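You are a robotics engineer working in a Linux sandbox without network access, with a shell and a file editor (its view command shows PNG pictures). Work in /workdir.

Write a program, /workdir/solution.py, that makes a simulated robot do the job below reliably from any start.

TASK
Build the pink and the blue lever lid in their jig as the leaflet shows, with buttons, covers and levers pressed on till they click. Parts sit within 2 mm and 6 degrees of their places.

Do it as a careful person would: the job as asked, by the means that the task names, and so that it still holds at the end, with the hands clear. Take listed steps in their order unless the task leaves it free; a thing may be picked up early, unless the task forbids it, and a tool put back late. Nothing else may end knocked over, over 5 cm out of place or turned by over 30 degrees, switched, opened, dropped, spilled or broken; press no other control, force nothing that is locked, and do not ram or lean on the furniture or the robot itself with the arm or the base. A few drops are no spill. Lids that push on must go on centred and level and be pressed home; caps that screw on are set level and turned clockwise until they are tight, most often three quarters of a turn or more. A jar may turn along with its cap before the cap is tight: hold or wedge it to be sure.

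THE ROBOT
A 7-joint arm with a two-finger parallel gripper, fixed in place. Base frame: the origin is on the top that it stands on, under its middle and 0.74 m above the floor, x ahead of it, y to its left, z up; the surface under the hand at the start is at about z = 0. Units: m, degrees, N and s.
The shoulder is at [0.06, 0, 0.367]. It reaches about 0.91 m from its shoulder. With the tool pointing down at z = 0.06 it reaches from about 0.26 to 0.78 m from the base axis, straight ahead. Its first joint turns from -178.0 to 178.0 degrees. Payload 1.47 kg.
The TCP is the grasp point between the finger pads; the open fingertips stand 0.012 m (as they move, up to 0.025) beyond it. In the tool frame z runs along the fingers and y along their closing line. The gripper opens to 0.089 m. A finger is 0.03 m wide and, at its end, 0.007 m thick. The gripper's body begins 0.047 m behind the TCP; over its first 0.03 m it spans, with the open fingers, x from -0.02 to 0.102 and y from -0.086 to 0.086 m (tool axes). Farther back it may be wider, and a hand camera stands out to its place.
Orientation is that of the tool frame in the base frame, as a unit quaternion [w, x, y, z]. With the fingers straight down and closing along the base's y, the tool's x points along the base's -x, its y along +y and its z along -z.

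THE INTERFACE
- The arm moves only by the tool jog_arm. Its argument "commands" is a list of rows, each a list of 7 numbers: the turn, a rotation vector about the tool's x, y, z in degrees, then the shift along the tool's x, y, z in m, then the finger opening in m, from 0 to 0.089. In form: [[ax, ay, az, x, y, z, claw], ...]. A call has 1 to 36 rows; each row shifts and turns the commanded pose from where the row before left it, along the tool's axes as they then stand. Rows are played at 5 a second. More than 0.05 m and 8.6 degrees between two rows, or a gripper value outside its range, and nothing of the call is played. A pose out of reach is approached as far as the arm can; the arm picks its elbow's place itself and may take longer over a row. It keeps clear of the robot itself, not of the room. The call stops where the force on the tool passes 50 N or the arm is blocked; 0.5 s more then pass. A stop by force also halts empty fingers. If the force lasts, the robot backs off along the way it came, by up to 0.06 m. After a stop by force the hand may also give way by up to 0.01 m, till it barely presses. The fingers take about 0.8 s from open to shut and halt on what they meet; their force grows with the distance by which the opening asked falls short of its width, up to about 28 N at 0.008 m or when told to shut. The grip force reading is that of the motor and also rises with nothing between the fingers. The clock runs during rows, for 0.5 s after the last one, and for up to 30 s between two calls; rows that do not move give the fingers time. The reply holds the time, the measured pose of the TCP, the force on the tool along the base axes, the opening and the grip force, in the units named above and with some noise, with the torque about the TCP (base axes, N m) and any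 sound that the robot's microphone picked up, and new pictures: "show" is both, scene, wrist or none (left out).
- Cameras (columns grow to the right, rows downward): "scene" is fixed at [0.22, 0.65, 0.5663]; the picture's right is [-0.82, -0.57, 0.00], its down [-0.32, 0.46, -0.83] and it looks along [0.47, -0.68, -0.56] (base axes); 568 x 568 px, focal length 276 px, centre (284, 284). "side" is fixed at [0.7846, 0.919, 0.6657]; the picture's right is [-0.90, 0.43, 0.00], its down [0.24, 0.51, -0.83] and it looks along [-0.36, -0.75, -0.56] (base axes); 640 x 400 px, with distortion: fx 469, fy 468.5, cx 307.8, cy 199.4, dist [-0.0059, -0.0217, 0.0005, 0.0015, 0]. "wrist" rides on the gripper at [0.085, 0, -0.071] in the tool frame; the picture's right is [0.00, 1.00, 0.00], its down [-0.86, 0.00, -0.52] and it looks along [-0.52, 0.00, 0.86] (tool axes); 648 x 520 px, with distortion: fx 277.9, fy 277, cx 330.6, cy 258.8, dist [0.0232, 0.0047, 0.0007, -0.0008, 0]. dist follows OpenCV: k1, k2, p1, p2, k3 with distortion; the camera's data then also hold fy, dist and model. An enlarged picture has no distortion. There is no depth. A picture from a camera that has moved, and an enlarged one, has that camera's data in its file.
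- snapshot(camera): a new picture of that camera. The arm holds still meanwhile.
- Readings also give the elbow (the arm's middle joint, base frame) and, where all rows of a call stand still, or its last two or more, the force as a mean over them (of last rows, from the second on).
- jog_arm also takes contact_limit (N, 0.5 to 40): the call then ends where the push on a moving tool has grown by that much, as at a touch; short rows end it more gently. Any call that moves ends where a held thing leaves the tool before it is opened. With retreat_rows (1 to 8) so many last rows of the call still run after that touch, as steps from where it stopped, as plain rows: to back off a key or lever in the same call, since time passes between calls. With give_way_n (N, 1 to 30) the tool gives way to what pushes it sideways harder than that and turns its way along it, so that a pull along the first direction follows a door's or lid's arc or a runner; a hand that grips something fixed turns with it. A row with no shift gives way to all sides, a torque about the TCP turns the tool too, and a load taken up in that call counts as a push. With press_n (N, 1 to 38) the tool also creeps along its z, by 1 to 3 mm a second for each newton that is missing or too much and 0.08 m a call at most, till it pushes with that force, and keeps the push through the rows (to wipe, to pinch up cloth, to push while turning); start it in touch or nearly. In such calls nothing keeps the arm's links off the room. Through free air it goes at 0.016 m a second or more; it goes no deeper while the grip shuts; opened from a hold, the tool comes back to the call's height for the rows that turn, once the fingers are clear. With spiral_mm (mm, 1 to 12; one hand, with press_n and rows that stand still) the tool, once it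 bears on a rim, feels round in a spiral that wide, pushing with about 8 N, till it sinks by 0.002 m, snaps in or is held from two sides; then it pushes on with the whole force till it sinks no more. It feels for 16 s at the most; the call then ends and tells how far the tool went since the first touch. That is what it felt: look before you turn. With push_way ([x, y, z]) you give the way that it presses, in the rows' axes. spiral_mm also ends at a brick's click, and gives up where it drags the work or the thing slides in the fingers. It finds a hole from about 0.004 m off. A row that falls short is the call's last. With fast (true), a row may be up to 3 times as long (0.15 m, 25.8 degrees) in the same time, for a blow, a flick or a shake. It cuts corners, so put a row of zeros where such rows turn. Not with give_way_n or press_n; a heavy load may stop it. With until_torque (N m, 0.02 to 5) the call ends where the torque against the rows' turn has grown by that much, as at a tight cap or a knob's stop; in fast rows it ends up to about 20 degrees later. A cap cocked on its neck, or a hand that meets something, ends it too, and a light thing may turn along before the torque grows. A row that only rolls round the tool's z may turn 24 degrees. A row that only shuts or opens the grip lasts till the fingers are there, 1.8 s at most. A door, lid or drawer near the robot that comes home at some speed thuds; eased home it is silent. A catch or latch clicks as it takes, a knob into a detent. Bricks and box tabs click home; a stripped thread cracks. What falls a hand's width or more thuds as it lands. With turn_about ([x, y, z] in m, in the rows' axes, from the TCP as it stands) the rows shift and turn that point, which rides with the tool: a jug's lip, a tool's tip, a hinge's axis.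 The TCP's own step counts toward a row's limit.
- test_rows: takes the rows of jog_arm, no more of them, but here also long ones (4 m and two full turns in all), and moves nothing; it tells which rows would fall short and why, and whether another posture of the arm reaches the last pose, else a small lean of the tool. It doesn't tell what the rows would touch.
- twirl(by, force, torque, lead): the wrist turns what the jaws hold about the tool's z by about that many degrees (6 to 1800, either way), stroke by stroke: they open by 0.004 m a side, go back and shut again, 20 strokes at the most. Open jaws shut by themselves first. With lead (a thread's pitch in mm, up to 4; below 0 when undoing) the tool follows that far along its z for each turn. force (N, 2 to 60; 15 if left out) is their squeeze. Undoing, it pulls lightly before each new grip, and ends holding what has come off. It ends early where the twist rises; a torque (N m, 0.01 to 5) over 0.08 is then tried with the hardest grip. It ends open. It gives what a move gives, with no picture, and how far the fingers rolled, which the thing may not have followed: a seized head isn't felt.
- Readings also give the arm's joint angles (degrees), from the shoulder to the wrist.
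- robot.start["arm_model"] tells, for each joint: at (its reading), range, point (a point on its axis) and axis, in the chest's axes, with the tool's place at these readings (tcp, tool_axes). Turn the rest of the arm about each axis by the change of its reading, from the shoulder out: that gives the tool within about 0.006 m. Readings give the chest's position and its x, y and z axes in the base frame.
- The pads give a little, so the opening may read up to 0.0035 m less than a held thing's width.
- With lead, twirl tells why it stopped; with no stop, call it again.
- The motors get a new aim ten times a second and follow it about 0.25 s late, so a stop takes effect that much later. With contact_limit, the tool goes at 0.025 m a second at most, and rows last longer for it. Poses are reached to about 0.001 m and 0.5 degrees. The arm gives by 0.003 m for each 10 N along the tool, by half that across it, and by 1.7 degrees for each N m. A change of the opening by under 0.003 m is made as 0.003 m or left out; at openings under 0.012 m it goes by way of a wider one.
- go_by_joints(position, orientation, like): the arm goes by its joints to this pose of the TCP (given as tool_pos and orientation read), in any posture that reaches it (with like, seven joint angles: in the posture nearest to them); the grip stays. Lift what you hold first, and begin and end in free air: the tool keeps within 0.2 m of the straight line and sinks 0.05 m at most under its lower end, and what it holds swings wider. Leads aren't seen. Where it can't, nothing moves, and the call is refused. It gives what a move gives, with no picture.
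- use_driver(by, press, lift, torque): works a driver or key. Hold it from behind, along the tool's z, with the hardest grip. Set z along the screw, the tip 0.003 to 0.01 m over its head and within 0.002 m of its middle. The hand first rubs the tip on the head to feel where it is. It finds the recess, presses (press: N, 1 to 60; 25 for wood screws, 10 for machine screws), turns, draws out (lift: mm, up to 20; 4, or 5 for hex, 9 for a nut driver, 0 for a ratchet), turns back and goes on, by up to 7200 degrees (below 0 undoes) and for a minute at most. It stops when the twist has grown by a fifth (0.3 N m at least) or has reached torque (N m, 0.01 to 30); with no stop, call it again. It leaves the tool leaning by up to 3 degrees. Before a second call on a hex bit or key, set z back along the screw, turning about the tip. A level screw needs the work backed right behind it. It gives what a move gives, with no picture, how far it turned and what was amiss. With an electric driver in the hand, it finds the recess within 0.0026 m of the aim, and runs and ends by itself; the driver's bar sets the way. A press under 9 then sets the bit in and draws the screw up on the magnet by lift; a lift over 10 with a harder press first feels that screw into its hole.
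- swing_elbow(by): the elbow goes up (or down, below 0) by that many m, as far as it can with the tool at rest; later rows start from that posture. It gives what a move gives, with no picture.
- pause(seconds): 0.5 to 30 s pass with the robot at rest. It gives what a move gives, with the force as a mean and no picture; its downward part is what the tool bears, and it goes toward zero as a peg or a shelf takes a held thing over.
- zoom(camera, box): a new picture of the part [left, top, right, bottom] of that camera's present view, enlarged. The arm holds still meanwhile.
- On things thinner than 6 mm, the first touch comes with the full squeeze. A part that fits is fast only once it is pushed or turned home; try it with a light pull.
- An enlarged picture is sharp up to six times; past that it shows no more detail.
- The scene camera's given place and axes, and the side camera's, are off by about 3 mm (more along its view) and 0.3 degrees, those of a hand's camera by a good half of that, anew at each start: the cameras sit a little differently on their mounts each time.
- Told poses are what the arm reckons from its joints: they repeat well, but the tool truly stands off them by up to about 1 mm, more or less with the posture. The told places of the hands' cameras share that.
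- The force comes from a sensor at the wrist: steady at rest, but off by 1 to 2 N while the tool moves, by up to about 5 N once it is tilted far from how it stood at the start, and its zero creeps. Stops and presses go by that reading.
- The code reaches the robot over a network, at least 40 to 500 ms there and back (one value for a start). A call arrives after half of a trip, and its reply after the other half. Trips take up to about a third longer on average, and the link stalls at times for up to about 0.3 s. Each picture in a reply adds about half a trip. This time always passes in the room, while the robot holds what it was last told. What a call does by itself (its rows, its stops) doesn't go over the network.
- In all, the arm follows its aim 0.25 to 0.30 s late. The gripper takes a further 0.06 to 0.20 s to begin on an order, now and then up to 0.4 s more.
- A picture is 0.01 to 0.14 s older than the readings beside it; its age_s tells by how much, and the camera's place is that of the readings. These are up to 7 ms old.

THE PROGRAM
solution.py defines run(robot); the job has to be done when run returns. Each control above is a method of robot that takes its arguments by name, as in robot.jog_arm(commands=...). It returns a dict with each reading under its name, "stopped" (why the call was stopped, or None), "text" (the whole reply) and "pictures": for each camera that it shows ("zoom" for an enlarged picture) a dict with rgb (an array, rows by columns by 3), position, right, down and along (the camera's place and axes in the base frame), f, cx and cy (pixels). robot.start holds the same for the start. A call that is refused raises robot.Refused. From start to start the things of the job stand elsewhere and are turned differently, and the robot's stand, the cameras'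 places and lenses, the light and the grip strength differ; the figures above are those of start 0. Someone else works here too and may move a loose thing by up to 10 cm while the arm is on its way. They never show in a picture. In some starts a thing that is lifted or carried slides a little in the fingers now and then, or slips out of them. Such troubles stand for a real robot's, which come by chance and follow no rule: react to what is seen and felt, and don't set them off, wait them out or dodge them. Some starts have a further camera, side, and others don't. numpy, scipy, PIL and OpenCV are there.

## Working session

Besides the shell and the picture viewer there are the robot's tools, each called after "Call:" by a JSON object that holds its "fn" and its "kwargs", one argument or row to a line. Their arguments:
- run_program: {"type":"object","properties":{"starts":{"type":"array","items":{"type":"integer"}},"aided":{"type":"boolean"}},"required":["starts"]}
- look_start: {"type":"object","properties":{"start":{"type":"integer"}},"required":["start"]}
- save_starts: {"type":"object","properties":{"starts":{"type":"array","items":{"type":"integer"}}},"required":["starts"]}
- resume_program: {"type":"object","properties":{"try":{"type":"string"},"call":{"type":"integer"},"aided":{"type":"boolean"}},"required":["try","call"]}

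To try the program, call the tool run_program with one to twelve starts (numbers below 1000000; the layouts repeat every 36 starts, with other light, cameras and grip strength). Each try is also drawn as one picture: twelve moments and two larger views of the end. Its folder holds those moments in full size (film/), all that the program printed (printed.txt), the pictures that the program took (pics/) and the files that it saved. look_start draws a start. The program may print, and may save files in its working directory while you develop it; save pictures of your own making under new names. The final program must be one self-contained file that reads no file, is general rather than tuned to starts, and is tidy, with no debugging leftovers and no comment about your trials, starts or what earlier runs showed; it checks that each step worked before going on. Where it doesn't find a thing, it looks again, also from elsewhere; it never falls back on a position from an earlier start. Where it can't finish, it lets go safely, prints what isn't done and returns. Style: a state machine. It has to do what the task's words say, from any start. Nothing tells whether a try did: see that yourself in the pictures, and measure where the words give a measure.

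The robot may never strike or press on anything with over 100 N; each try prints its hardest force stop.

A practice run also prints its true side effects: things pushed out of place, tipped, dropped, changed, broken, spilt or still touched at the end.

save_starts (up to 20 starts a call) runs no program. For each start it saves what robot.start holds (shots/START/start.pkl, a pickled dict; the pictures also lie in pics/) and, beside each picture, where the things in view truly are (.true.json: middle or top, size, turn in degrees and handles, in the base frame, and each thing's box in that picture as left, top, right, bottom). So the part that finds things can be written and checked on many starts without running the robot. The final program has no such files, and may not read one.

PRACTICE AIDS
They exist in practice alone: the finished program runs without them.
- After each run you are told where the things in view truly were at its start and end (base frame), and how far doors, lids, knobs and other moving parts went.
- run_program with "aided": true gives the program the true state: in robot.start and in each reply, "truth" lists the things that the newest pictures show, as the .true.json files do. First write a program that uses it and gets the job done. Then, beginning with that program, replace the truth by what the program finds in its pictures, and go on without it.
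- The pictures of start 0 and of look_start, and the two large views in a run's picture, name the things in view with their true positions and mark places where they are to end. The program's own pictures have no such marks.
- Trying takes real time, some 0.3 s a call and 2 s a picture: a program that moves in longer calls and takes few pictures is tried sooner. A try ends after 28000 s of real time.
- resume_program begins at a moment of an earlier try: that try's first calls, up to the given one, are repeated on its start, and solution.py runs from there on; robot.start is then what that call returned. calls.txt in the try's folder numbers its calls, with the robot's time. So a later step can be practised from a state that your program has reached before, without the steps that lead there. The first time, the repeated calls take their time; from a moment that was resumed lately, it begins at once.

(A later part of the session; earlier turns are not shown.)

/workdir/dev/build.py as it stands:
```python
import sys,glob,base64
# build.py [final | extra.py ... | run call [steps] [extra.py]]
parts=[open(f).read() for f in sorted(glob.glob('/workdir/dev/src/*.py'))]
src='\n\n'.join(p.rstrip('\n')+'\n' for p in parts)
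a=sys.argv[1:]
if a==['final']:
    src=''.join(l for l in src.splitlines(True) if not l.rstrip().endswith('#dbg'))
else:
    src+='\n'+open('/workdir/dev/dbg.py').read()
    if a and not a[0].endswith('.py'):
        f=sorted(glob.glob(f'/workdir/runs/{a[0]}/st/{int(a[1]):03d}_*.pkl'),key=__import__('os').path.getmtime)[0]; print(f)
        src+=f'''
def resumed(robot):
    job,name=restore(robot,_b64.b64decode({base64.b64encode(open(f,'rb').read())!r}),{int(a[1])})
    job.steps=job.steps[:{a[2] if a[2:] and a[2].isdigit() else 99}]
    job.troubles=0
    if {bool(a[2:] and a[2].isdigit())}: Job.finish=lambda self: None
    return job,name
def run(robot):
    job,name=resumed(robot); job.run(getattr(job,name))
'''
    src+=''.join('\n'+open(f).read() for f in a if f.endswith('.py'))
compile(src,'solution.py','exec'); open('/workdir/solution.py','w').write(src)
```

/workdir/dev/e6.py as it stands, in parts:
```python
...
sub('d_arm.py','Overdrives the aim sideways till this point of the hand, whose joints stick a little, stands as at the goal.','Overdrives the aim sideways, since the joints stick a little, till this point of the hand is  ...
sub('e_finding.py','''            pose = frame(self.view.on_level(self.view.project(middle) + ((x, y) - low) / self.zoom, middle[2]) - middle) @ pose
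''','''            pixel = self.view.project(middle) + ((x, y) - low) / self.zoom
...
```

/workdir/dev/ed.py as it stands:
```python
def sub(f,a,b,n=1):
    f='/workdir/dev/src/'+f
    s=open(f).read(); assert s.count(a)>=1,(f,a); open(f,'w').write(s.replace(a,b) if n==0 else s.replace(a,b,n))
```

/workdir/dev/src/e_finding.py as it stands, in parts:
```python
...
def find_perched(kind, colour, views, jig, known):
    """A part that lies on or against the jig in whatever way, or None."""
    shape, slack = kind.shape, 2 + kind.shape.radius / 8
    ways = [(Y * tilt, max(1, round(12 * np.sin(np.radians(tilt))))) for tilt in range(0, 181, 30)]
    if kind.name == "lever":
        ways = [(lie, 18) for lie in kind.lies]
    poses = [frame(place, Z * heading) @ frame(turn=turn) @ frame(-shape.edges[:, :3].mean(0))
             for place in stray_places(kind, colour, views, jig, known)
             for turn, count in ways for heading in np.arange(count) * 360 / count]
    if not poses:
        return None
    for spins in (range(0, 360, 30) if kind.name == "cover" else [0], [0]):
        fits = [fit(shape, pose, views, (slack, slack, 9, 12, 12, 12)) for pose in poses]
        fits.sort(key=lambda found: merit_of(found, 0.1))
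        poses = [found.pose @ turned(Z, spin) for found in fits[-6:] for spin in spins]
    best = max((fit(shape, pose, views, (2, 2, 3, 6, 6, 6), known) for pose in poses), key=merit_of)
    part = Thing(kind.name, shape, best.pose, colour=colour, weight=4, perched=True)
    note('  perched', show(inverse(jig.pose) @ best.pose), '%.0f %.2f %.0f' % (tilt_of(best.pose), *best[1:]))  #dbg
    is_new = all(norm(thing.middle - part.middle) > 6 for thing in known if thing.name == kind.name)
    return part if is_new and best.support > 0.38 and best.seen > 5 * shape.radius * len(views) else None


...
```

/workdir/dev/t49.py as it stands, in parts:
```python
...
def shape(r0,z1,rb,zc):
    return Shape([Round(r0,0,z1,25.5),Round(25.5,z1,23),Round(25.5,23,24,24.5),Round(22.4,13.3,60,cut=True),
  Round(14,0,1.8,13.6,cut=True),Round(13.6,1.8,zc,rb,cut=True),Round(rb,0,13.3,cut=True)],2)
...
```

```bash
cd /workdir/dev; cat src/f_moving.py src/h_holding.py
```

```text
# ------------------------------------------------------------------ moving

class Trouble(Exception):
    """A step did not go as it should."""


class NoWay(Trouble):
    """There is no free way to a pose; nothing has moved."""


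class Room:
    """The things that are known to be there: those that stay, and those that lie loose on the bench."""

    def __init__(self):
        self.table = Thing("table", TABLE, SAME, 0)
        self.stand = Thing("stand", STAND, SAME, 4)
        self.fixed = [self.table, self.stand, Thing("pole", POLE, frame((-100, 163, 0)), 5)]
        self.loose = []

    def named(self, name):
        return [thing for thing in self.loose if thing.name == name]

    def screens(self, *but):
        return [thing for thing in self.fixed if thing not in but and thing.name not in ("table", "walls")]

    def clearance(self, balls, but=()):
        """How far the balls are from the things, beyond their margins; 40 at most."""
        points, radii = balls[:, :3], balls[:, 3]
        middle = points.mean(0)
        reach = (norm(points - middle, axis=1) + radii).max()
        least = 40
        for thing in self.fixed + self.loose:
            limit = thing.shape.radius + thing.margin + least
            if thing not in but and norm(thing.middle - middle) < limit + reach:
                local = moved(inverse(thing.pose), points)
                near = thing.shape.bounds.distance(local) - radii < thing.margin + least
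                if near.any():
                    least = min(least, (thing.shape.distance(local[near]) - radii[near]).min() - thing.margin)
        return least


class Pilot:
    """Plans and makes the moves that keep clear of the room. The load is a thing whose pose is that in the hand."""
    TOP = 330

    def __init__(self, arm, room):
        self.arm, self.room = arm, room
        self.load = None

    def hand_clearance(self, pose, gap, but=(), load=None):
        balls = hand_balls(round(gap))
        if load:
            balls = np.vstack([balls, np.c_[load.corners, np.zeros(len(load.shape.corners))]])
        return self.room.clearance(np.c_[moved(pose, balls[:, :3]), balls[:, 3]], but)

    def arm_clearance(self, joints):
        return self.room.clearance(self.arm.chain.balls(joints), [self.room.stand])

    def reaches(self, *poses):
        postures = (self.arm.chain.plain(pose) if stretch(pose) > 190 else None for pose in poses)
        return all(joints is not None and abs(joints[6]) < 162 and self.arm_clearance(joints) > 3
                   for joints in postures)

    def passable(self, postures, gap, berth):
        least = min(0, self.arm_clearance(postures[0]) - 3)
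        return (all(self.arm_clearance(joints) >= least for joints in postures)
                and self.is_free([self.arm.chain.forward(joints)[0] for joints in postures], gap, berth))

    def is_free(self, poses, gap, berth):
        """Whether the hand's way is free; toward its ends the hand may come closer to things than the berth."""
        gone = np.r_[0, np.cumsum(norm(np.diff(place_of(np.array(poses)), axis=0), axis=1))]
        first, last = (self.hand_clearance(pose, gap, load=self.load) - 1.5 for pose in (poses[0], poses[-1]))
        needs = np.minimum(berth, np.minimum(first + 0.1 * gone, last + 0.1 * (gone[-1] - gone)))
        return all(self.hand_clearance(pose, gap, load=self.load) >= need for pose, need in zip(poses, needs))

    def route(self, goal, gap):
        """The lowest way to the goal, as poses that lead up, postures that lead across and poses that lead down."""
        chain, aim = self.arm.chain, self.arm.aim
        ends, step = (polar(aim), polar(goal)), 20 if self.load else 36
        if (abs(ends[1] - ends[0]) < [10, 120, 120, 20, 20, 45]).all():
            postures = chain.follow([aim, *line(aim, goal, 12)], self.arm.joints)
            if postures and self.passable(postures, gap, 12):
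                return line(aim, goal, step), [], []
        level = max(ends[0][2], ends[1][2], 75)
        heights = [*sorted({min(level + rise, max(level, self.TOP)) for rise in (0, 30, 70, 130, 330)}), 150]
        rings = (0, 999), (300, 580), (390, 400), (280, 290)
        for berth, height, ring, leaning in product((12, 2), heights, rings, (True, False)):
            first, last = (from_polar(azimuth, np.clip(radius, *ring), height, *np.array(lean) * leaning, spin)
                           for azimuth, radius, _, *lean, spin in ends)
            up = chain.follow([aim, *sweep(aim, first, 18)], self.arm.joints)
            posture = chain.plain(last) if up else None
            down = posture is not None and chain.follow(sweep(last, goal, 18), posture)
            for stops in chain.crossings(up[-1], posture) if down else ():
                if self.passable(up + between(*stops) + down, gap, berth):
                    return sweep(aim, first, step), stops[1:], sweep(last, goal, step)
        raise NoWay("there is no free way for the arm")

    def cross(self, joints):
        """Takes the posture. Where the robot declines that, the hand goes there by rows, in an arc if that is free."""
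        arm = self.arm
        try:
            return arm.take_posture(joints)
        except arm.robot.Refused:
            stops = [arm.aim, *(arm.chain.forward(posture)[0] for posture in between(arm.joints, joints)[1:])]
            arc = sweep(arm.aim, stops[-1], 18)
            note('REFUSED', joints, self.is_free([arm.aim, *arc], arm.gap, 8))  #dbg
            if self.is_free([arm.aim, *arc], arm.gap, 8):
                return arm.play(arc)
            return arm.play([pose for a, b in zip(stops, stops[1:]) for pose in line(a, b)])

    def travel(self, goal, claw=None):
        """Goes to the goal, with the fingers at this opening."""
        arm = self.arm
        up, across, down = self.route(goal, max(arm.gap, claw or 0))
        up = [] if claw in (None, arm.claw) and agree(arm.aim, up[-1], 1, 1) else up
        arrived = arm.play(up, claw) and all(self.cross(joints) for joints in across)
        if not (arrived and (agree(arm.aim, goal, 1, 1) or arm.play(down))):
            raise Trouble(f"a move ended early ({arm.stopped})")
        arm.trim()

    def try_travel(self, goal, claw=None):
        """Goes to the goal if there is a way, and tells whether there was."""
        try:
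            if not self.reaches(goal):
                return False
            self.travel(goal, claw)
        except NoWay:
            return False
        return True


class Eye:
    """The hand's camera."""

    def __init__(self, robot, arm):
        self.robot, self.arm = robot, arm
        self.plain = View(robot.start["pictures"]["wrist"])
        self.mount = inverse(arm.pose) @ self.plain.pose

    def preview(self, pose):
        """The plain view's geometry with the hand in this pose."""
        self.plain.pose = pose @ self.mount
        return self.plain

    def take(self, window):
        """An enlarged picture of the window, taken at rest."""
        self.arm.rest()
        picture = self.robot.zoom(camera="wrist", box=[int(side) for side in window])["pictures"]["zoom"]
        hand = Thing("hand", hand_shape(round(self.arm.gap)), self.arm.pose)
        view = View(picture, self.arm.pose @ self.mount, [hand])
        keep(view, self.arm)  #dbg
        return view

    def look(self, points):
        """A picture that just holds the points."""
        plain = self.preview(self.arm.pose)
        pixels = plain.project(points.reshape(-1, 3))
        size = plain.size * np.clip((np.ptp(pixels, axis=0) / plain.size).max(), 1 / 6, 0.98)
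        corner = np.clip((pixels.min(0) + pixels.max(0) - size) / 2, 1, plain.size - size - 1)
        return self.take([*corner, *(corner + size)])

    def look_round(self, place, radius):
        return self.look(place + radius * compass(np.arange(0, 360, 30)))
# ----------------------------------------------------------------- holding

# Where the pads take a part, its width there, how far the fingertips reach below that point, and the closing lines,
# all in the part's axes. A part is built in with its first grip; the others are for moving it or turning it over.
# A grip is of no use for turning a part over that is more askew in the hand than the limit. Pads and part give by
# so much at most.
Grip = namedtuple("Grip", "centre width reach lines cost limit give", defaults=[180, 3.8])
ALL_ROUND = range(0, 360, 10)
RADII = compass(ALL_ROUND)
DIAGONALS = unit(np.vstack([RADII + Z, RADII - Z]))
GRIPS = {"valve": [Grip(34 * Z, 7, 10, RADII, 0), Grip(41 * Z, 7, 5, RADII, 8),
                   Grip(1.6 * Z, 35, 3, RADII, 12, give=7)],
         "seal": [Grip(7.5 * Z, 14, 3, RADII, 0, 135), Grip(1.5 * Z, 34, 8, RADII, 8, 135, 22)],
         "stopper": [Grip(18 * Z, 51, 6, RADII, 0)],
         "spring": [Grip(10 * Z, 12.5, 4, RADII, 0), Grip(8 * Z, 16.5, 3, (Z, -Z), 10),
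                    Grip(8 * Z, 19, 3, DIAGONALS, 14)],
         "button": [Grip(5.5 * Z, 14, 3, RADII, 0), Grip(5.5 * Z, 11, 3, (Z, -Z), 8),
                    Grip(5.5 * Z, 17.2, 3, DIAGONALS, 14)],
         "cover": [Grip(15 * Z, 60, 5, RADII[abs(RADII[:, 1]) > 0.7], 0)],
         "lever": [Grip(4.6 * Z - 27 * X, 17.8, 2.2, (Y, -Y), 0, 100), Grip(2 * Z + 8.3 * X, 3.2, 0.5, (Z, -Z), 0),
                   Grip(2 * Z + 8.3 * X, 14, 2, (Y, -Y), 9, 100), Grip(2 * Z, 65.8, 5, (X, -X), 14)]}
HOVER = 60
# The rounds in which holds are sought: the usual ones, those between them, those near an edge of the pads, and
# those with the camera just over the bench. Each has a turn of the closing lines, the hand's leans and the part's
# inset on the pads.
LEANS = np.array([0, 14, -14, 28, -28, 40, 50, 56])
ROUNDS = [*((skew, np.minimum(LEANS + skew * np.sign(LEANS), 57), None) for skew in (0, 5, -2.5, 2.5)),
          *((skew, (4, -4), inset) for inset in (8, 22, 3.5, 26.5) for skew in (0, 5)),
          (0, (20, -20), 26.5), (0, (-35, -38), None)]

# The hand's pose on the part, the part's pose in the hand, and the opening with which the fingers come down.
Hold = namedtuple("Hold", "pose held grip opening cost")
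# The hand's lean and roll as it sets a part down, and the tilt at which the part will lie, if that can be told.
Turnover = namedtuple("Turnover", "lean roll tilt cost")


def hand_turn(heading, lean, roll=0):
    """The hand pointing down with its closing line along the heading; a lean above zero lifts the camera."""
    return turned(Z, heading + 90) @ turned(X, 180 + roll) @ turned(Y, lean)


def hand_at(point, heading, lean, gap, reach, inset=None):
    """The pose in which the pads meet at the point, their lowest corner by the reach below and the inset beside it."""
    sine, cosine = np.sin(np.radians(abs(lean))), np.cos(np.radians(lean))
    inset = inset or (min(15, reach / 2 / sine) if lean else 15)
    pad = (np.sign(lean) * (inset - 15), 0, fingertip(gap) - (reach - inset * sine) / cosine)
    return frame(point) @ hand_turn(heading, lean) @ frame(np.negative(pad))


def askew(held):
    """By how much a part's axis is off that of the hand."""
    return 180 - tilt_of(held)


@lru_cache(None)
def hand_leans(gap):
    """The leans in which a part can be set down; for each the way up in the hand's axes and its lowest height."""
    leans, balls = np.arange(-50, 56), hand_balls(gap)
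    ups = np.array([hand_turn(0, lean)[2, :3] for lean in leans])
    return leans, ups, (balls[:, :3] @ ups.T - balls[:, 3:]).min(0) - 1


def turnover(part, held, gap):
    """How to set a part that rolls down so that it drops and rocks little, and comes to lie as upright as may be."""
    leans, ups, lowest = hand_leans(round(gap))
    drops = ((moved(held, part.shape.corners) @ ups.T).min(0) - lowest).clip(0)
    tilts, lies = np.degrees(np.arccos((ups @ held[:3, 2]).clip(-1, 1))), np.array(KINDS[part.name].lies)[:, 1]
    ends = lies[abs(tilts[:, None] - lies).argmin(1)]
    costs = drops + np.minimum((tilts - ends) ** 2 / 64, 25) + ends ** 2 / 400 + abs(leans) / 1000
    if part.name == "seal":  # stood on its rim, it tips toward its hub
        costs += 3 * (tilts - 76).clip(0)
    return Turnover(leans[costs.argmin()], 0, ends[costs.argmin()], costs.min())


def flat_turnover(held):
    """The same for a flat part. If it is held by its faces, it is stood on its edge and tipped toward its back."""
    if abs(held[1, 2]) > 0.7:
        return Turnover(np.degrees(np.arctan(held[2, 0] / held[0, 0])), -40 * np.sign(held[1, 2]), None, 0)
    upright = np.degrees(np.arctan2(held[0, 2], -held[2, 2]))
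    lean = np.clip(upright, -50 if upright < -85 else -33, 55)
    return Turnover(lean, 0, 0 if abs(lean - upright) < 20 else None, 0)


class Planner:
    """Chooses how to take parts and how to put them down."""

    def __init__(self, pilot):
        self.pilot, self.room = pilot, pilot.room

    def wrist_effort(self, pose):
        """The cost of turning the hand from where it is to this pose, and of coming near the end of its spin."""
        spin, aim = spin_of(pose), self.pilot.arm.aim
        return abs(spin - spin_of(aim)) / 90 + abs(pose[2, 0] - aim[2, 0]) + max(0, abs(spin) - 120) / 40

    def rough_holds(self, part, shunned, skew, leans, inset):
        """The ways to take the part, heeding nothing else in the room."""
        lies, floor = [part.pose], part.corners[:, 2].min() if part.perched else 0
        if part.name == "spring" and tilt_of(part.pose) > 45:  # either of its ends may become its top
            lies.append(end_for_end(SPRING, part.pose))
        for grip, lie in product(GRIPS[part.name], lies):
            centre = moved(lie, grip.centre)
            for axis in grip.lines @ (lie @ turned(Z, skew * (len(grip.lines) > 2)))[:3, :3].T:
                if abs(axis[2]) > (0.13 if KINDS[part.name].is_round else 0.55):
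                    continue
                levelled = frame(centre, swing(axis, unit(axis * (1, 1, 0)))) @ frame(-centre) @ lie
                for lean, (spare, rise) in product(leans, ((14, 0), (7, 0), (7, 2))):
                    slant = (inset or 0) * np.sin(np.radians(abs(lean)))  # of the fingertips, over the inset
                    reach = min(grip.reach + slant, centre[2] - floor - 2)
                    pose = hand_at(centre + Z * rise, heading_of(axis), lean, grip.width, reach, inset)
                    if slant > max(reach - rise, 0) or stretch(pose) > 722:
                        continue
                    held = inverse(pose) @ levelled
                    cost = (0.1 * abs(lean) + 0.2 * askew(held) + (14 - spare) / 3 + rise + self.wrist_effort(pose)
                            + grip.cost + 25 * (askew(held) > grip.limit) + max(0, 222 - stretch(backed(pose, HOVER)))
                            + 14 * sum(agree(pose, bad, 25, 25) for bad in shunned))
                    if KINDS[part.name].rolls and tilt_of(part.pose) > 45:
                        cost += turnover(part, held, grip.width).cost
                    yield Hold(pose, held, grip, grip.width + spare, cost)

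    def clearance(self, hold, part, but):
        """The least clearance of the hand on its way down to the part."""
        pads = moved(inverse(hold.held), hand_balls(round(hold.opening))[:, :3])
        fingers = moved(inverse(hold.held), hand_balls(round(hold.grip.width) + 3)[:, :3])
        if min(part.shape.distance(pads).min(), part.shape.distance(fingers).min()) < 0.3:
            return -1
        but = [part, self.room.table, *but]
        least = self.pilot.hand_clearance(hold.pose, hold.grip.width, but)
        for back in (0, 20, 40, HOVER):
            if least > 0:
                least = min(least, self.pilot.hand_clearance(backed(hold.pose, back), hold.opening, but))
        return least

    def holds(self, part, shunned=(), but=()):
        """The free holds within the arm's reach, the best first. A tight fit adds to a hold's cost."""
        for ways in ROUNDS:
            rough, waiting = sorted(self.rough_holds(part, shunned, *ways), key=lambda hold: -hold.cost), []
            while rough or waiting:
                if waiting and not (rough and rough[-1].cost < waiting[-1].cost):
                    hold = waiting.pop()
                    if self.pilot.reaches(hold.pose, backed(hold.pose, HOVER)):
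                        yield hold
                else:
                    hold = rough.pop()
                    clearance = self.clearance(hold, part, but)
                    if clearance > 0:
                        waiting.append(hold._replace(cost=hold.cost + max(0, 6 - clearance)))
                        waiting.sort(key=lambda hold: -hold.cost)

    def placing(self, name, held, seat):
        """The seat, turned about its axis for a round part, to which the hand can bring the part, or None."""
        gap = GRIPS[name][0].width + 7
        seats = [seat @ turned(Z, spin) for spin in (ALL_ROUND if KINDS[name].is_round else [0])]
        for seat in sorted(seats, key=lambda seat: self.wrist_effort(seat @ inverse(held))):
            poses = [raised(seat @ inverse(held), by) for by in (1, 25, 55)]
            if (all(is_roomy(pose) and self.pilot.hand_clearance(pose, gap) > 0 for pose in poses)
                    and self.pilot.reaches(*poses)):
                return seat
        return None

    def plan(self, part, seat, shunned, keen):
        """A hold, and whether it lets the part go straight to its seat; else it has to be set down and taken anew.

        When keen, an awkward hold that leads to the seat is preferred to setting the part down.
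        """
        best, tried = None, []
        for hold in self.holds(part, shunned):
            best = best or hold
            if seat is None or hold.cost > best.cost + (16 if keen else 7):
                break
            if hold.grip is GRIPS[part.name][0] and askew(hold.held) < (36 if keen else 20):
                key = hold.held[:3, 2] if KINDS[part.name].is_round else hold.held[:3, :3]
                if not any(np.allclose(key, old, atol=0.02) for old in tried):
                    tried.append(key)
                    if self.placing(part.name, hold.held, seat) is not None:
                        return hold, True
        return best, False

    def pressing(self, part, point):
        """The pose for the shut fingers to press this point of the part; under load they slide outward a little."""
        spot = moved(part.pose, point) - 2 * compass(heading_of(part.middle - PIVOT))
        headings = ALL_ROUND if KINDS[part.name].is_round else heading_of(part.pose[:3, 0]) + np.array([0, 180])
        for lean in (0, 8, 16, 24):
            poses = [hand_at(spot, heading, sign * lean, 0, 0) for heading in headings for sign in (1, -1)]
            for pose in sorted(poses, key=self.wrist_effort):
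                if is_roomy(pose) and self.pilot.reaches(pose, raised(pose, 35)):
                    return pose
        raise NoWay("the hand cannot get at it to press it")

    def blocker(self, part):
        """A loose part without which this one could be taken, or None."""
        near = [thing for thing in self.room.loose if thing is not part and thing.name in GRIPS
                and norm(thing.middle - part.middle) < 150]
        near.sort(key=lambda thing: norm(thing.middle - part.middle))
        return next((thing for thing in near if next(self.holds(part, but=[thing]), None)), None)

    def resting(self, load, gap, spots, seat):
        """The pose in which to set the load down: if it may be, one from where it goes to its seat or turns upright."""
        way = turnover(load, load.pose, gap) if KINDS[load.name].rolls else flat_turnover(load.pose)
        note('  way', way)  #dbg
        poses = []
        for pose in islice(self.restings(load, gap, spots, way), 24):
            if seat is None or way.tilt is None:
                return pose
            put = replace(load, pose=pose @ load.pose)
            lie, axis = (Y * way.tilt, put.pose[:3, 2]) if way.tilt else (KINDS[put.name].lies[0], put.pose[:3, 0])
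            put.pose = lying(put.shape, lie, heading_of(axis), put.middle)
            hold, direct = self.plan(put, seat, (), True)
            if direct or way.tilt and hold and turnover(put, hold.held, hold.grip.width).tilt < way.tilt:
                return pose
            poses.append(pose)
        if not poses:
            raise Trouble("there is no room to set it down")
        return poses[0]

    def restings(self, load, gap, spots, way):
        """Poses that set the load on a free spot in this way."""
        spots, balls = spots[abs(norm(spots - PIVOT, axis=1) - 450) < 150], hand_balls(round(gap))
        aim, but, used = self.pilot.arm.aim, [self.room.table], []
        for spot in sorted(spots, key=lambda spot: norm(spot - place_of(aim))):
            ball = np.array([[*(spot + 10 * Z), load.shape.radius + 40]])
            if any(norm(spot - old) <= 70 for old in used) or self.room.clearance(ball, but) <= 0:
                continue
            used.append(spot)
            for spin in sorted((-90, 90, -45, 45), key=lambda spin: (-abs(spin), abs(spin - spin_of(aim)))):
                turn = hand_turn(heading_of(spot - PIVOT) + spin - 90, way.lean, way.roll)
                hand_low = (moved(turn, balls[:, :3])[:, 2] - balls[:, 3]).min() - 1
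                low = min(moved(turn, load.corners)[:, 2].min(), hand_low)
                pose = frame((spot - moved(turn, load.middle)) * (1, 1, 0) - Z * low) @ turn
                ends = pose, backed(pose, HOVER)
                if all(self.pilot.hand_clearance(end, gap + 12, but) > 8 for end in ends) and self.pilot.reaches(*ends):
                    yield pose
```

```bash
cd /workdir/runs; grep -nE "perched|votes|TROUBLE|DROP|drop" 076_start17/log.txt | cut -c1-170 | head -50; echo; grep -nE "perched|votes|TROUBLE|DROP|drop" 076_start15/log.txt | cut -c1-170 | head -40
```

```text
254:TROUBLE dropped on purpose 
267:  votes 0.19062866 [0.19099999964237213, 0.18700000643730164, 0.17800000309944153, 0.16300000250339508]
268:  perched [ 19.6 -61.2   7.   15.6   7.1 -48. ] 17 0.59 1490
330:TROUBLE dropped on purpose 
344:  votes 0.14529209 [0.14499999582767487, 0.14499999582767487, 0.13899999856948853, 0.12700000405311584]
345:  perched [-8.8 27.7 19.5  0.6 19.3 70.7] 18 0.49 1484
407:TROUBLE dropped on purpose 
421:  votes 0.40232274 [0.4020000100135803, 0.25099998712539673, 0.07199999690055847, 0.07199999690055847]
422:  perched [-23.8  38.6   9.5 -53.1  58.4  80.2] 71 0.41 272
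466:TROUBLE it is not where it seemed to be 
591:TROUBLE it is nowhere to be seen 
605:  votes 0.38837793 [0.3880000114440918, 0.22699999809265137, 0.06199999898672104, 0.08100000023841858]
606:  perched [-24.9  37.5  11.7 -59.6  49.2  66.5] 72 0.37 310
724:TROUBLE it is nowhere to be seen 
738:  votes 0.4063665 [0.4059999883174896, 0.2630000114440918, 0.0689999982714653, 0.07599999755620956]
739:  perched [-24.   53.5  12.8  80.2  85.4 -63.1] 108 0.44 212
747:TROUBLE it is not where it seemed to be 
761:  votes 0.39543927 [0.39500001072883606, 0.23199999332427979, 0.061000000685453415, 0.07100000232458115]
762:  perched [-24.3  53.2  14.4  80.7  85.9 -62. ] 109 0.42 270
770:TROUBLE it is not where it seemed to be 

258:TROUBLE dropped on purpose 
271:  votes 0.13795282 [0.1379999965429306, 0.13699999451637268, 0.13199999928474426, 0.12200000137090683]
272:  perched [-10.4   8.2  21.4 -12.8  19.6 -44.4] 23 0.51 1448
335:TROUBLE dropped on purpose 
349:  votes 0.12977833 [0.12999999523162842, 0.1289999932050705, 0.125, 0.11699999868869781]
350:  perched [  -3.     5.8   26.5    0.8    0.5 -164.2] 1 0.50 1366
406:TROUBLE dropped on purpose 
419:  votes 0.6687491 [0.6690000295639038, 0.503000020980835, 0.164000004529953, 0.05999999865889549]
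420:  perched [ -5.4 -22.9  17.1 -44.3  82.4  43.9] 91 0.48 319
551:TROUBLE dropped on purpose 
564:  votes 0.3330661 [0.3330000042915344, 0.17800000309944153, 0.08799999952316284, 0.05900000035762787]
565:  perched [-77.9  46.8  17.3 -43.1  86.1  40.6] 94 0.36 331
689:TROUBLE it is nowhere to be seen 
703:  votes 0.34403974 [0.3440000116825104, 0.20000000298023224, 0.08500000089406967, 0.05299999937415123]
704:  perched [-77.3  46.5  19.1 -43.4  85.6  41.4] 93 0.36 328
829:TROUBLE it is nowhere to be seen 
843:  votes 0.33972088 [0.3400000035762787, 0.19499999284744263, 0.07500000298023224, 0.05299999937415123]
844:  perched [-77.6  46.9  18.6 -44.4  87.8  40.3] 96 0.34 336
966:TROUBLE it is nowhere to be seen 
```

```bash
cd /workdir/dev; cat src/g_scouting.py; cat src/d_arm.py
```

```text
# ---------------------------------------------------------------- scouting

Outlook = namedtuple("Outlook", "pose window shown")
SURE = 0.5  # the weight from which a sighting is trusted


class Scout:
    """Looks over the bench and keeps the room's list of loose things up to date."""
    WINDOWS = {300: (168, 20, 492, 280), 210: (116, 2, 544, 345)}  # by the hand's height

    def __init__(self, pilot, eye, leaflet):
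        self.pilot, self.room, self.eye, self.leaflet = pilot, pilot.room, eye, leaflet
        self.kinds = [JIG_KIND]
        grid = moved(leaflet.pose, np.array(list(product(range(-570, 571, 30), range(-70, 651, 30), [0]))))
        free = (LEAFLET.distance(moved(inverse(leaflet.pose), grid)) > 12) & (STAND.distance(grid + 85 * Z) > 0)
        self.spots = grid[free & (norm(grid - PIVOT, axis=1) < 850)]
        self.safe_spots = self.spots[MID_BENCH.distance(moved(inverse(leaflet.pose), self.spots)) < 0]
        self.outlooks = list(self.find_outlooks())

    def find_outlooks(self):
        azimuths = heading_of(self.spots.mean(0) - PIVOT) + np.arange(-105, 106, 15)
        for azimuth, radius, height, spin in product(azimuths, (230, 300, 380, 470, 560, 650), self.WINDOWS,
                                                     (0, -80, 80, -150, 150)):
            pose, window = from_polar(azimuth, radius, height, 0, 0, spin), self.WINDOWS[height]
            view = self.eye.preview(pose)
            pixels = view.project(self.spots)
            shown = ((pixels > np.add(window[:2], 14)) & (pixels < (window[2] - 14, min(window[3] - 14, 290)))).all(1)
            if shown.any() and self.pilot.hand_clearance(pose, OPEN) > 12:
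                shown[shown] = view.shows(self.spots[shown] + 4 * Z, self.room.screens())
                yield Outlook(pose, window, shown)

    def search(self, found=None, focus=None):
        """Looks from one outlook after another, first round the focus, till found() holds, and tells whether it does.

        With nothing to be found, it looks till it has covered the bench.
        """
        weights = np.ones(len(self.spots))
        if focus is not None:
            weights = 0.03 + np.exp(-norm((self.spots - focus)[:, :2], axis=1) / 90)
        for thing in self.room.loose:  # so that what is seen now counts for more
            thing.weight = min(thing.weight, 1)
        outlooks, pictures, checked = list(self.outlooks), 0, []
        while outlooks and pictures < 24:
            here = polar(self.pilot.arm.aim)
            ways = np.array([polar(outlook.pose) for outlook in outlooks]) - here
            efforts = 1 + 0.01 * abs(ways[:, 0]) + 0.001 * abs(ways[:, 5])
            gains = np.array([weights[outlook.shown].sum() for outlook in outlooks])
            if found() if found else gains.max() < 20:
                break
            outlook = outlooks.pop((gains / efforts).argmax())
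            if not self.pilot.try_travel(outlook.pose, OPEN):
                continue
            pictures += 1
            _, doubts = self.register(self.eye.take(outlook.window))
            weights[outlook.shown] *= 0.02
            for doubt in doubts[:3]:
                known = any(thing.stands_over(doubt) and thing.weight > SURE for thing in self.room.loose)
                if not (known or found and found()) and sum(norm(doubt - place) < 25 for place in checked) < 2:
                    checked.append(doubt)
                    self.register(self.eye.look_round(doubt, 40 + max(kind.shape.radius for kind in self.kinds)))
        return found and found()

    def visit(self, part):
        """Goes to a near outlook that shows as much as may be of the part against the bench."""
        def drawback(pose):
            view = self.eye.preview(pose)
            behind = moved(inverse(self.leaflet.pose), view.on_level(view.project(points), 0))
            shown = view.shows(points, self.room.screens()) & (BENCH.distance(behind) < 0)
            return norm(view.eye - part.middle) - 600 * shown.mean()
        points = moved(part.pose, part.shape.bounds.corners) + 8 * CUBE * (1, 1, 0)
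        near = norm(self.spots - part.middle, axis=1).argsort()[:4]
        poses = [outlook.pose for outlook in self.outlooks if outlook.shown[near].any()]
        if not any(self.pilot.try_travel(pose, OPEN) for pose in sorted(poses, key=drawback)):
            self.room.loose.remove(part)
            raise NoWay("there is no place to look at it from")

    def register(self, view):
        """Takes in what the view shows; gives the things seen and the doubtful places."""
        leaflet, spread = self.leaflet, (7, 5, 0, 0, 0, 0.8)
        found = fit(LEAFLET, leaflet.pose, [view.stencil], spread, self.room.screens(leaflet), axes=leaflet.pose)
        if found.seen * view.bench_scale > 300 and found.support > 0.55:
            leaflet.pose, leaflet.margin = found.pose, 2.5
        screens = self.room.screens()
        clear = bench_pixels(view, screens, leaflet.pose)
        things, doubts = sightings(view, self.kinds, screens, clear)
        known = [old for old in self.room.loose if not self.is_gone(old, view, clear)]
        fresh = []
        for thing in things:
            same = [old for old in known if old.overlaps(thing)]
            if thing.name == "cover" and tilt_of(thing.pose) < 40:
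                thing.pose = pointed(thing, view)
            if thing.name == "lever":
                thing.tints = [tint_of(view, thing), *(tint for old in same for tint in old.tints)]
            if all(thing.weight > 0.7 * old.weight for old in same):
                known = [old for old in known if old not in same]
                fresh.append(thing)
        self.room.loose = known + fresh
        note('  seen', *(f'{t.name} {t.colour} {show(t.pose)} {t.info} w{t.weight:.1f}{"" if t in fresh else " (old)"};' for t in things), 'doubts', *(d[:2].round() for d in doubts))  #dbg
        return things, doubts

    def examine(self, part):
        """The part as a close look from here shows it, or None."""
        self.room.loose.remove(part)
        view = self.eye.look_round(part.middle, part.shape.radius + 38)
        things = [] if part.perched else [thing for thing in self.register(view)[0] if thing in self.room.loose
                                          and (thing.name, thing.colour) == (part.name, part.colour)]
        found = min(things, key=lambda thing: norm(thing.middle - part.middle), default=None) or self.follow(part, view)
        if found:
            found.examined, found.weight = True, max(found.weight, 1)
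            found.tints += part.tints * found.stands_over(part.middle)
            if found.overlaps(part) and abs(tilt_of(found.pose) - tilt_of(part.pose)) > 45:
                found.rivals.append(lying(part.shape, turn_of(part.pose), 0, found.middle))
            if not found.perched and (found.name == "lever" or found.rivals or abs(tilt_of(found.pose) - 90) < 5):
                self.look_again(found, view)
        return found

    def follow(self, part, view):
        """The part where its edges show near its last place, though its colour does not; or None."""
        found = fit(part.shape, part.pose, [view], (2, 2, 0, 0, 0, 3), self.room.screens())
        note('  follow', show(found.pose), '%.2f' % found.support)  #dbg
        part = replace(part, pose=found.pose, tints=[], rivals=[])
        mistaken = [thing for thing in self.room.loose if thing.overlaps(part)]
        if found.support < (0.45 if mistaken else 0.25 if part.perched else 0.35):
            return None
        self.room.loose = [part, *(thing for thing in self.room.loose if thing not in mistaken)]
        return part

    def look_again(self, part, view):
        """Settles with a second view, from the side, how a part lies."""
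        def parallax(pose):
            return min(15, norm(swing(unit(view.eye - part.middle), unit(self.eye.preview(pose).eye - part.middle))))
        start, is_lever = self.pilot.arm.aim, part.name == "lever"
        across = unit(np.cross(part.pose[:3, 0], Z)) if is_lever else start[:3, 1]
        poses = [frame(across * side + Z * rise) @ start for rise in (10, 40, 70) for side in (70, -70, 45, -45)]
        poses = [pose for pose in poses if self.eye.preview(pose).frames(part.corners).all()]
        poses.sort(key=parallax, reverse=True)
        if any(self.pilot.hand_clearance(pose, self.pilot.arm.gap) > 10 and self.pilot.try_travel(pose)
               for pose in poses):
            views = [view, self.eye.look_round(part.middle, part.shape.radius + 25)]
            if part.name == "spring":
                part.pose = fit_spring(part, views, self.room.screens(), self.leaflet.pose)
            else:
                part.pose = (fit_lever if is_lever else fit_lie)(part, views, self.room.screens())
            self.pilot.travel(start)

    @staticmethod
    def is_gone(thing, view, clear):
        """Whether the view shows bare bench where the thing was."""
        if not view.frames(thing.corners).all():
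            return False
        pixels = view.silhouette([thing])
        return clear[pixels].mean() > 0.7 and view.covered[pixels & clear].mean() < 0.15
# --------------------------------------------------------------------- arm

PIVOT = 60 * X
SHOULDER = PIVOT + 367 * Z
WRIST = -247 * Z  # in the tool's axes
OPEN = 89


def polar(pose):
    """A hand pose as azimuth, radius, height, two leans and spin; at no spin the camera is outermost."""
    offset = place_of(pose) - PIVOT
    local = turned(Z, -heading_of(offset)) @ pose
    lean = swing(-Z, local[:3, 2])
    spin = heading_of((frame(turn=-lean) @ local)[:3, 0])
    return np.array([heading_of(offset), norm(offset[:2]), offset[2], lean[0], lean[1], spin])


def spin_of(pose):
    """The spin of a hand whose closing line is level."""
    return wrapped(heading_of(pose[:3, 1]) + 90 - heading_of(place_of(pose) - PIVOT))


def from_polar(azimuth, radius, height, roll, pitch, spin):
    return (frame(PIVOT + compass(azimuth) * radius + Z * height, Z * azimuth) @ frame(turn=(roll, pitch, 0))
            @ turned(Z, spin) @ turned(X, 180))


def sweep(start, goal, step=36):
    """The poses of an arc round the robot, close enough together for rows of a move."""
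    first, last = polar(start), polar(goal)
    change = last - first
    length = norm([np.radians(change[0]) * max(first[1], last[1]), change[1], change[2]])
    leaning = norm(change[3:5])
    angle = abs(change[0] + change[5]) + leaning + abs(change[0]) * np.radians(norm(last[3:5]) + leaning)
    count = int(max(1, np.ceil(length / step), np.ceil(angle / 8)))
    return [from_polar(*first + change * (k + 1) / count) for k in range(count)]


def line(start, goal, step=36):
    """The poses of a straight move."""
    change = inverse(start) @ goal
    shift, turn = place_of(change), turn_of(change)
    count = int(max(1, np.ceil(norm(shift) / step), np.ceil(norm(turn) / 8)))
    return [start @ frame(shift * (k + 1) / count, turn * (k + 1) / count) for k in range(count)]


def between(*stops):
    """The postures of straight moves by the joints from stop to stop."""
    return [joints for first, last in zip(stops, stops[1:])
            for joints in np.linspace(first, last, 2 + int((abs(last - first) * [4, 4, 3, 3, 2, 2, 1]).max() / 8))]


def raised(pose, by):
    return frame(Z * by) @ pose


def backed(pose, by):
    return pose @ frame(-Z * by)


def stretch(pose):
    """How far the wrist is from the shoulder."""
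    return norm(moved(pose, WRIST) - SHOULDER)


def is_roomy(pose):
    """Whether the arm has room for small moves to all sides; more folded than that, it tends to swing its elbow."""
    return stretch(pose) > 232


def agree(first, second, shift, turn):
    change = inverse(first) @ second
    return norm(place_of(change)) < shift and norm(turn_of(change)) < turn


class Chain:
    """The arm's joints, from the model that the robot gives of itself."""

    def __init__(self, start, tool):
        model, chest = start["arm_model"], np.array(start["chest axes"])
        self.zero, self.tool = np.array(model["at"]), tool
        self.low, self.high = np.array(model["range"]).T + [[6], [-6]]
        self.low[3], self.high[3] = 36, self.high[3] + 4  # the elbow may fold nearly shut, but not stretch out
        self.points = (np.array(model["point"]) @ chest + start["chest position"]) * 1000
        self.axes = unit(np.array(model["axis"]) @ chest)

    def forward(self, joints):
        """The tool's pose, and each joint's place and axis."""
        pose, points, axes = SAME, [], []
        for point, axis, angle in zip(self.points, self.axes, joints - self.zero):
            points.append(moved(pose, point))
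            axes.append(pose[:3, :3] @ axis)
            step = turned(axis, angle)
            step[:3, 3] = point - step[:3, :3] @ point
            pose = pose @ step
        return pose @ self.tool, np.array(points), np.array(axes)

    def solve(self, goal, joints, rounds, ease=np.ones(7), slack=0):
        """The posture near this one that reaches the goal within the joints' ranges, or None."""
        for _ in range(rounds):
            pose, points, axes = self.forward(joints)
            twist = cv2.Rodrigues(goal[:3, :3] @ pose[:3, :3].T)[0].ravel()
            error = np.r_[place_of(goal) - place_of(pose), 200 * twist]
            if norm(error) < 0.5:
                return joints if ((joints > self.low - slack) & (joints < self.high + slack)).all() else None
            effect = np.c_[np.cross(axes, place_of(pose) - points), 200 * axes].T * ease
            step = ease * np.degrees(effect.T @ np.linalg.solve(effect @ effect.T + 30 * np.eye(6), error))
            joints = joints + step / max(1, abs(step).max() / 20)
        return None

    def plain(self, goal):
        """The posture for a goal that keeps the elbow upright, or None."""
        azimuth, radius, *_, spin = polar(goal)
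        guess = np.array([azimuth, radius / 10 - 15, 0, 200 - radius / 5, 0, radius / 12, -spin])
        return self.solve(goal, guess, 25, np.array([1, 1, 0.3, 1, 1, 1, 1]))

    def follow(self, poses, joints):
        """The postures in which the arm would pass the poses, or None."""
        postures, slack = [], np.maximum(joints - self.high, self.low - joints).clip(0) + 1
        for pose in poses:
            joints = self.solve(pose, joints, 8, slack=slack)
            if joints is None:
                return None
            postures.append(joints)
        return postures

    def crossings(self, first, last):
        """Rows of postures that lead from one to another: straight by the joints, or with the hand kept to an arc."""
        yield np.linspace(first, last, 2 + int(abs(last - first)[0] / 70))
        arc = np.linspace(polar(self.forward(first)[0]), polar(self.forward(last)[0]), 5)
        stops = [self.solve(from_polar(*place), guess, 25) for place, guess in zip(arc, np.linspace(first, last, 5))]
        if all(stop is not None for stop in stops):
            yield stops

    def balls(self, joints):
        """Rows of (x, y, z, radius) that cover the arm from the upper arm to the wrist."""
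        tool, points, axes = self.forward(joints)
        wrist = moved(tool, WRIST)
        links = ((points[1], points[2], 60), (points[3], points[5], 66), (points[5], wrist, 58),
                 (wrist, moved(tool, -160 * Z), 48), (points[3] - 45 * axes[3], points[3] + 45 * axes[3], 58))
        return np.vstack([np.c_[np.linspace(a, b, 6), np.full(6, radius)] for a, b, radius in links])


class Arm:
    """The robot's controls in millimetres. The aim is the pose that the robot was last told."""

    def __init__(self, robot):
        self.robot = robot
        self.clicks = 0
        self.read(robot.start)
        self.aim, self.claw = self.pose, min(self.gap, OPEN)
        self.chain = Chain(robot.start, self.pose)

    def read(self, reply):
        turn = Rotation.from_quat(np.roll(reply["orientation"], -1)).as_rotvec(degrees=True)
        self.pose = frame(np.array(reply["tool_pos"]) * 1000, turn)
        self.joints = np.array(reply["joint angles"], float)
        self.gap = reply["finger_gap"] * 1000
        self.force = np.array(reply.get("mean force", reply["wrist_force"]), float)
        self.stopped = reply["stopped"]
        self.clicks += any(sound in str(reply.get("heard", "")) for sound in ("snap", "click"))
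        trace(self, reply)  #dbg

    def play(self, poses, claw=None, **options):
        """Goes through the poses; False if the robot stopped on the way."""
        self.claw = self.claw if claw is None else claw
        for first in range(0, len(poses), 36):
            path = [self.aim, *poses[first:first + 36]]
            steps = [inverse(a) @ b for a, b in zip(path, path[1:])]
            rows = [[*turn_of(step).tolist(), *(place_of(step) / 1000).tolist(), self.claw / 1000] for step in steps]
            self.read(self.robot.jog_arm(commands=rows, **options))
            self.aim = path[-1]
            if self.stopped:
                self.aim = self.pose.copy()
                if "contact_limit" in options:
                    way = unit(place_of(path[-1]) - place_of(path[0]))
                    self.aim = frame(way * (way @ (place_of(self.pose) - place_of(path[0])))) @ path[0]
                return False
        return True

    def go(self, goal, step=36, **options):
        """A straight move through free air, after which aim and pose have to agree."""
        arrived = self.play(line(self.aim, goal, step), **options)
        self.trim()
        return arrived

    def trim(self):
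        """Draws the aim toward the pose, so that small errors in keeping track of it die away."""
        error = inverse(self.aim) @ self.pose
        share = 1 if norm(place_of(error)) > 2.5 else 0.12
        self.aim = self.aim @ frame(share * place_of(error), share * turn_of(error))

    def feel(self, goal, limit, step=3):
        """A slow straight move, slowest toward its end, that stops at a touch; True if it touched."""
        poses = [self.aim, *line(self.aim, goal, step)]
        near = max(0, len(poses) - 1 - round(6 / step))
        return not self.play(poses[1:near + 1] + line(poses[near], goal, step / 2), contact_limit=limit)

    def centre(self, goal, within, point=(0, 0, 0)):
        """Overdrives the aim sideways, since the joints stick a little, till this point of the hand is at its goal."""
        for _ in range(4):
            error = (moved(goal, point) - moved(self.pose, point)) * (1, 1, 0)
            if norm(error) > within:
                self.play([frame(0.7 * error) @ self.aim])

    def rub(self, depth, radius):
        """Bears down and goes round a small circle, so that what is held slips off a rim."""
        low = raised(self.aim, -depth)
        self.play([low, *(frame(radius * way) @ low for way in compass(np.arange(0, 361, 45))), low])

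    def grip(self, claw):
        self.play([self.aim], claw)

    def rest(self):
        self.read(self.robot.pause(seconds=0.5))

    def take_posture(self, joints):
        """Goes straight by the joints; False if the robot stopped on the way."""
        goal = self.chain.forward(joints)[0]
        turn = np.roll(Rotation.from_matrix(goal[:3, :3]).as_quat(), 1)
        self.read(self.robot.go_by_joints(position=(place_of(goal) / 1000).tolist(), orientation=turn.tolist(),
                                          like=joints.tolist()))
        self.aim = self.pose if self.stopped else goal
        return not self.stopped
```

```bash
cd /workdir/dev; python3 - <<'EOF'
from ed import sub
sub('e_finding.py', """    return part if is_new and best.support > 0.38 and best.seen > 5 * shape.radius * len(views) else None""",
"""    is_clear = best.support > (0.33 if kind.name == "spring" else 0.38) and best.seen > 5 * shape.radius * len(views)
    return part if is_new and is_clear else None""")
EOF
awk 'length>120 && !/#dbg/' src/*.py; python3 build.py; python3 smoke.py | wc -l; grep -c "on purpose" ../solution.py
```

```text
40
0
```

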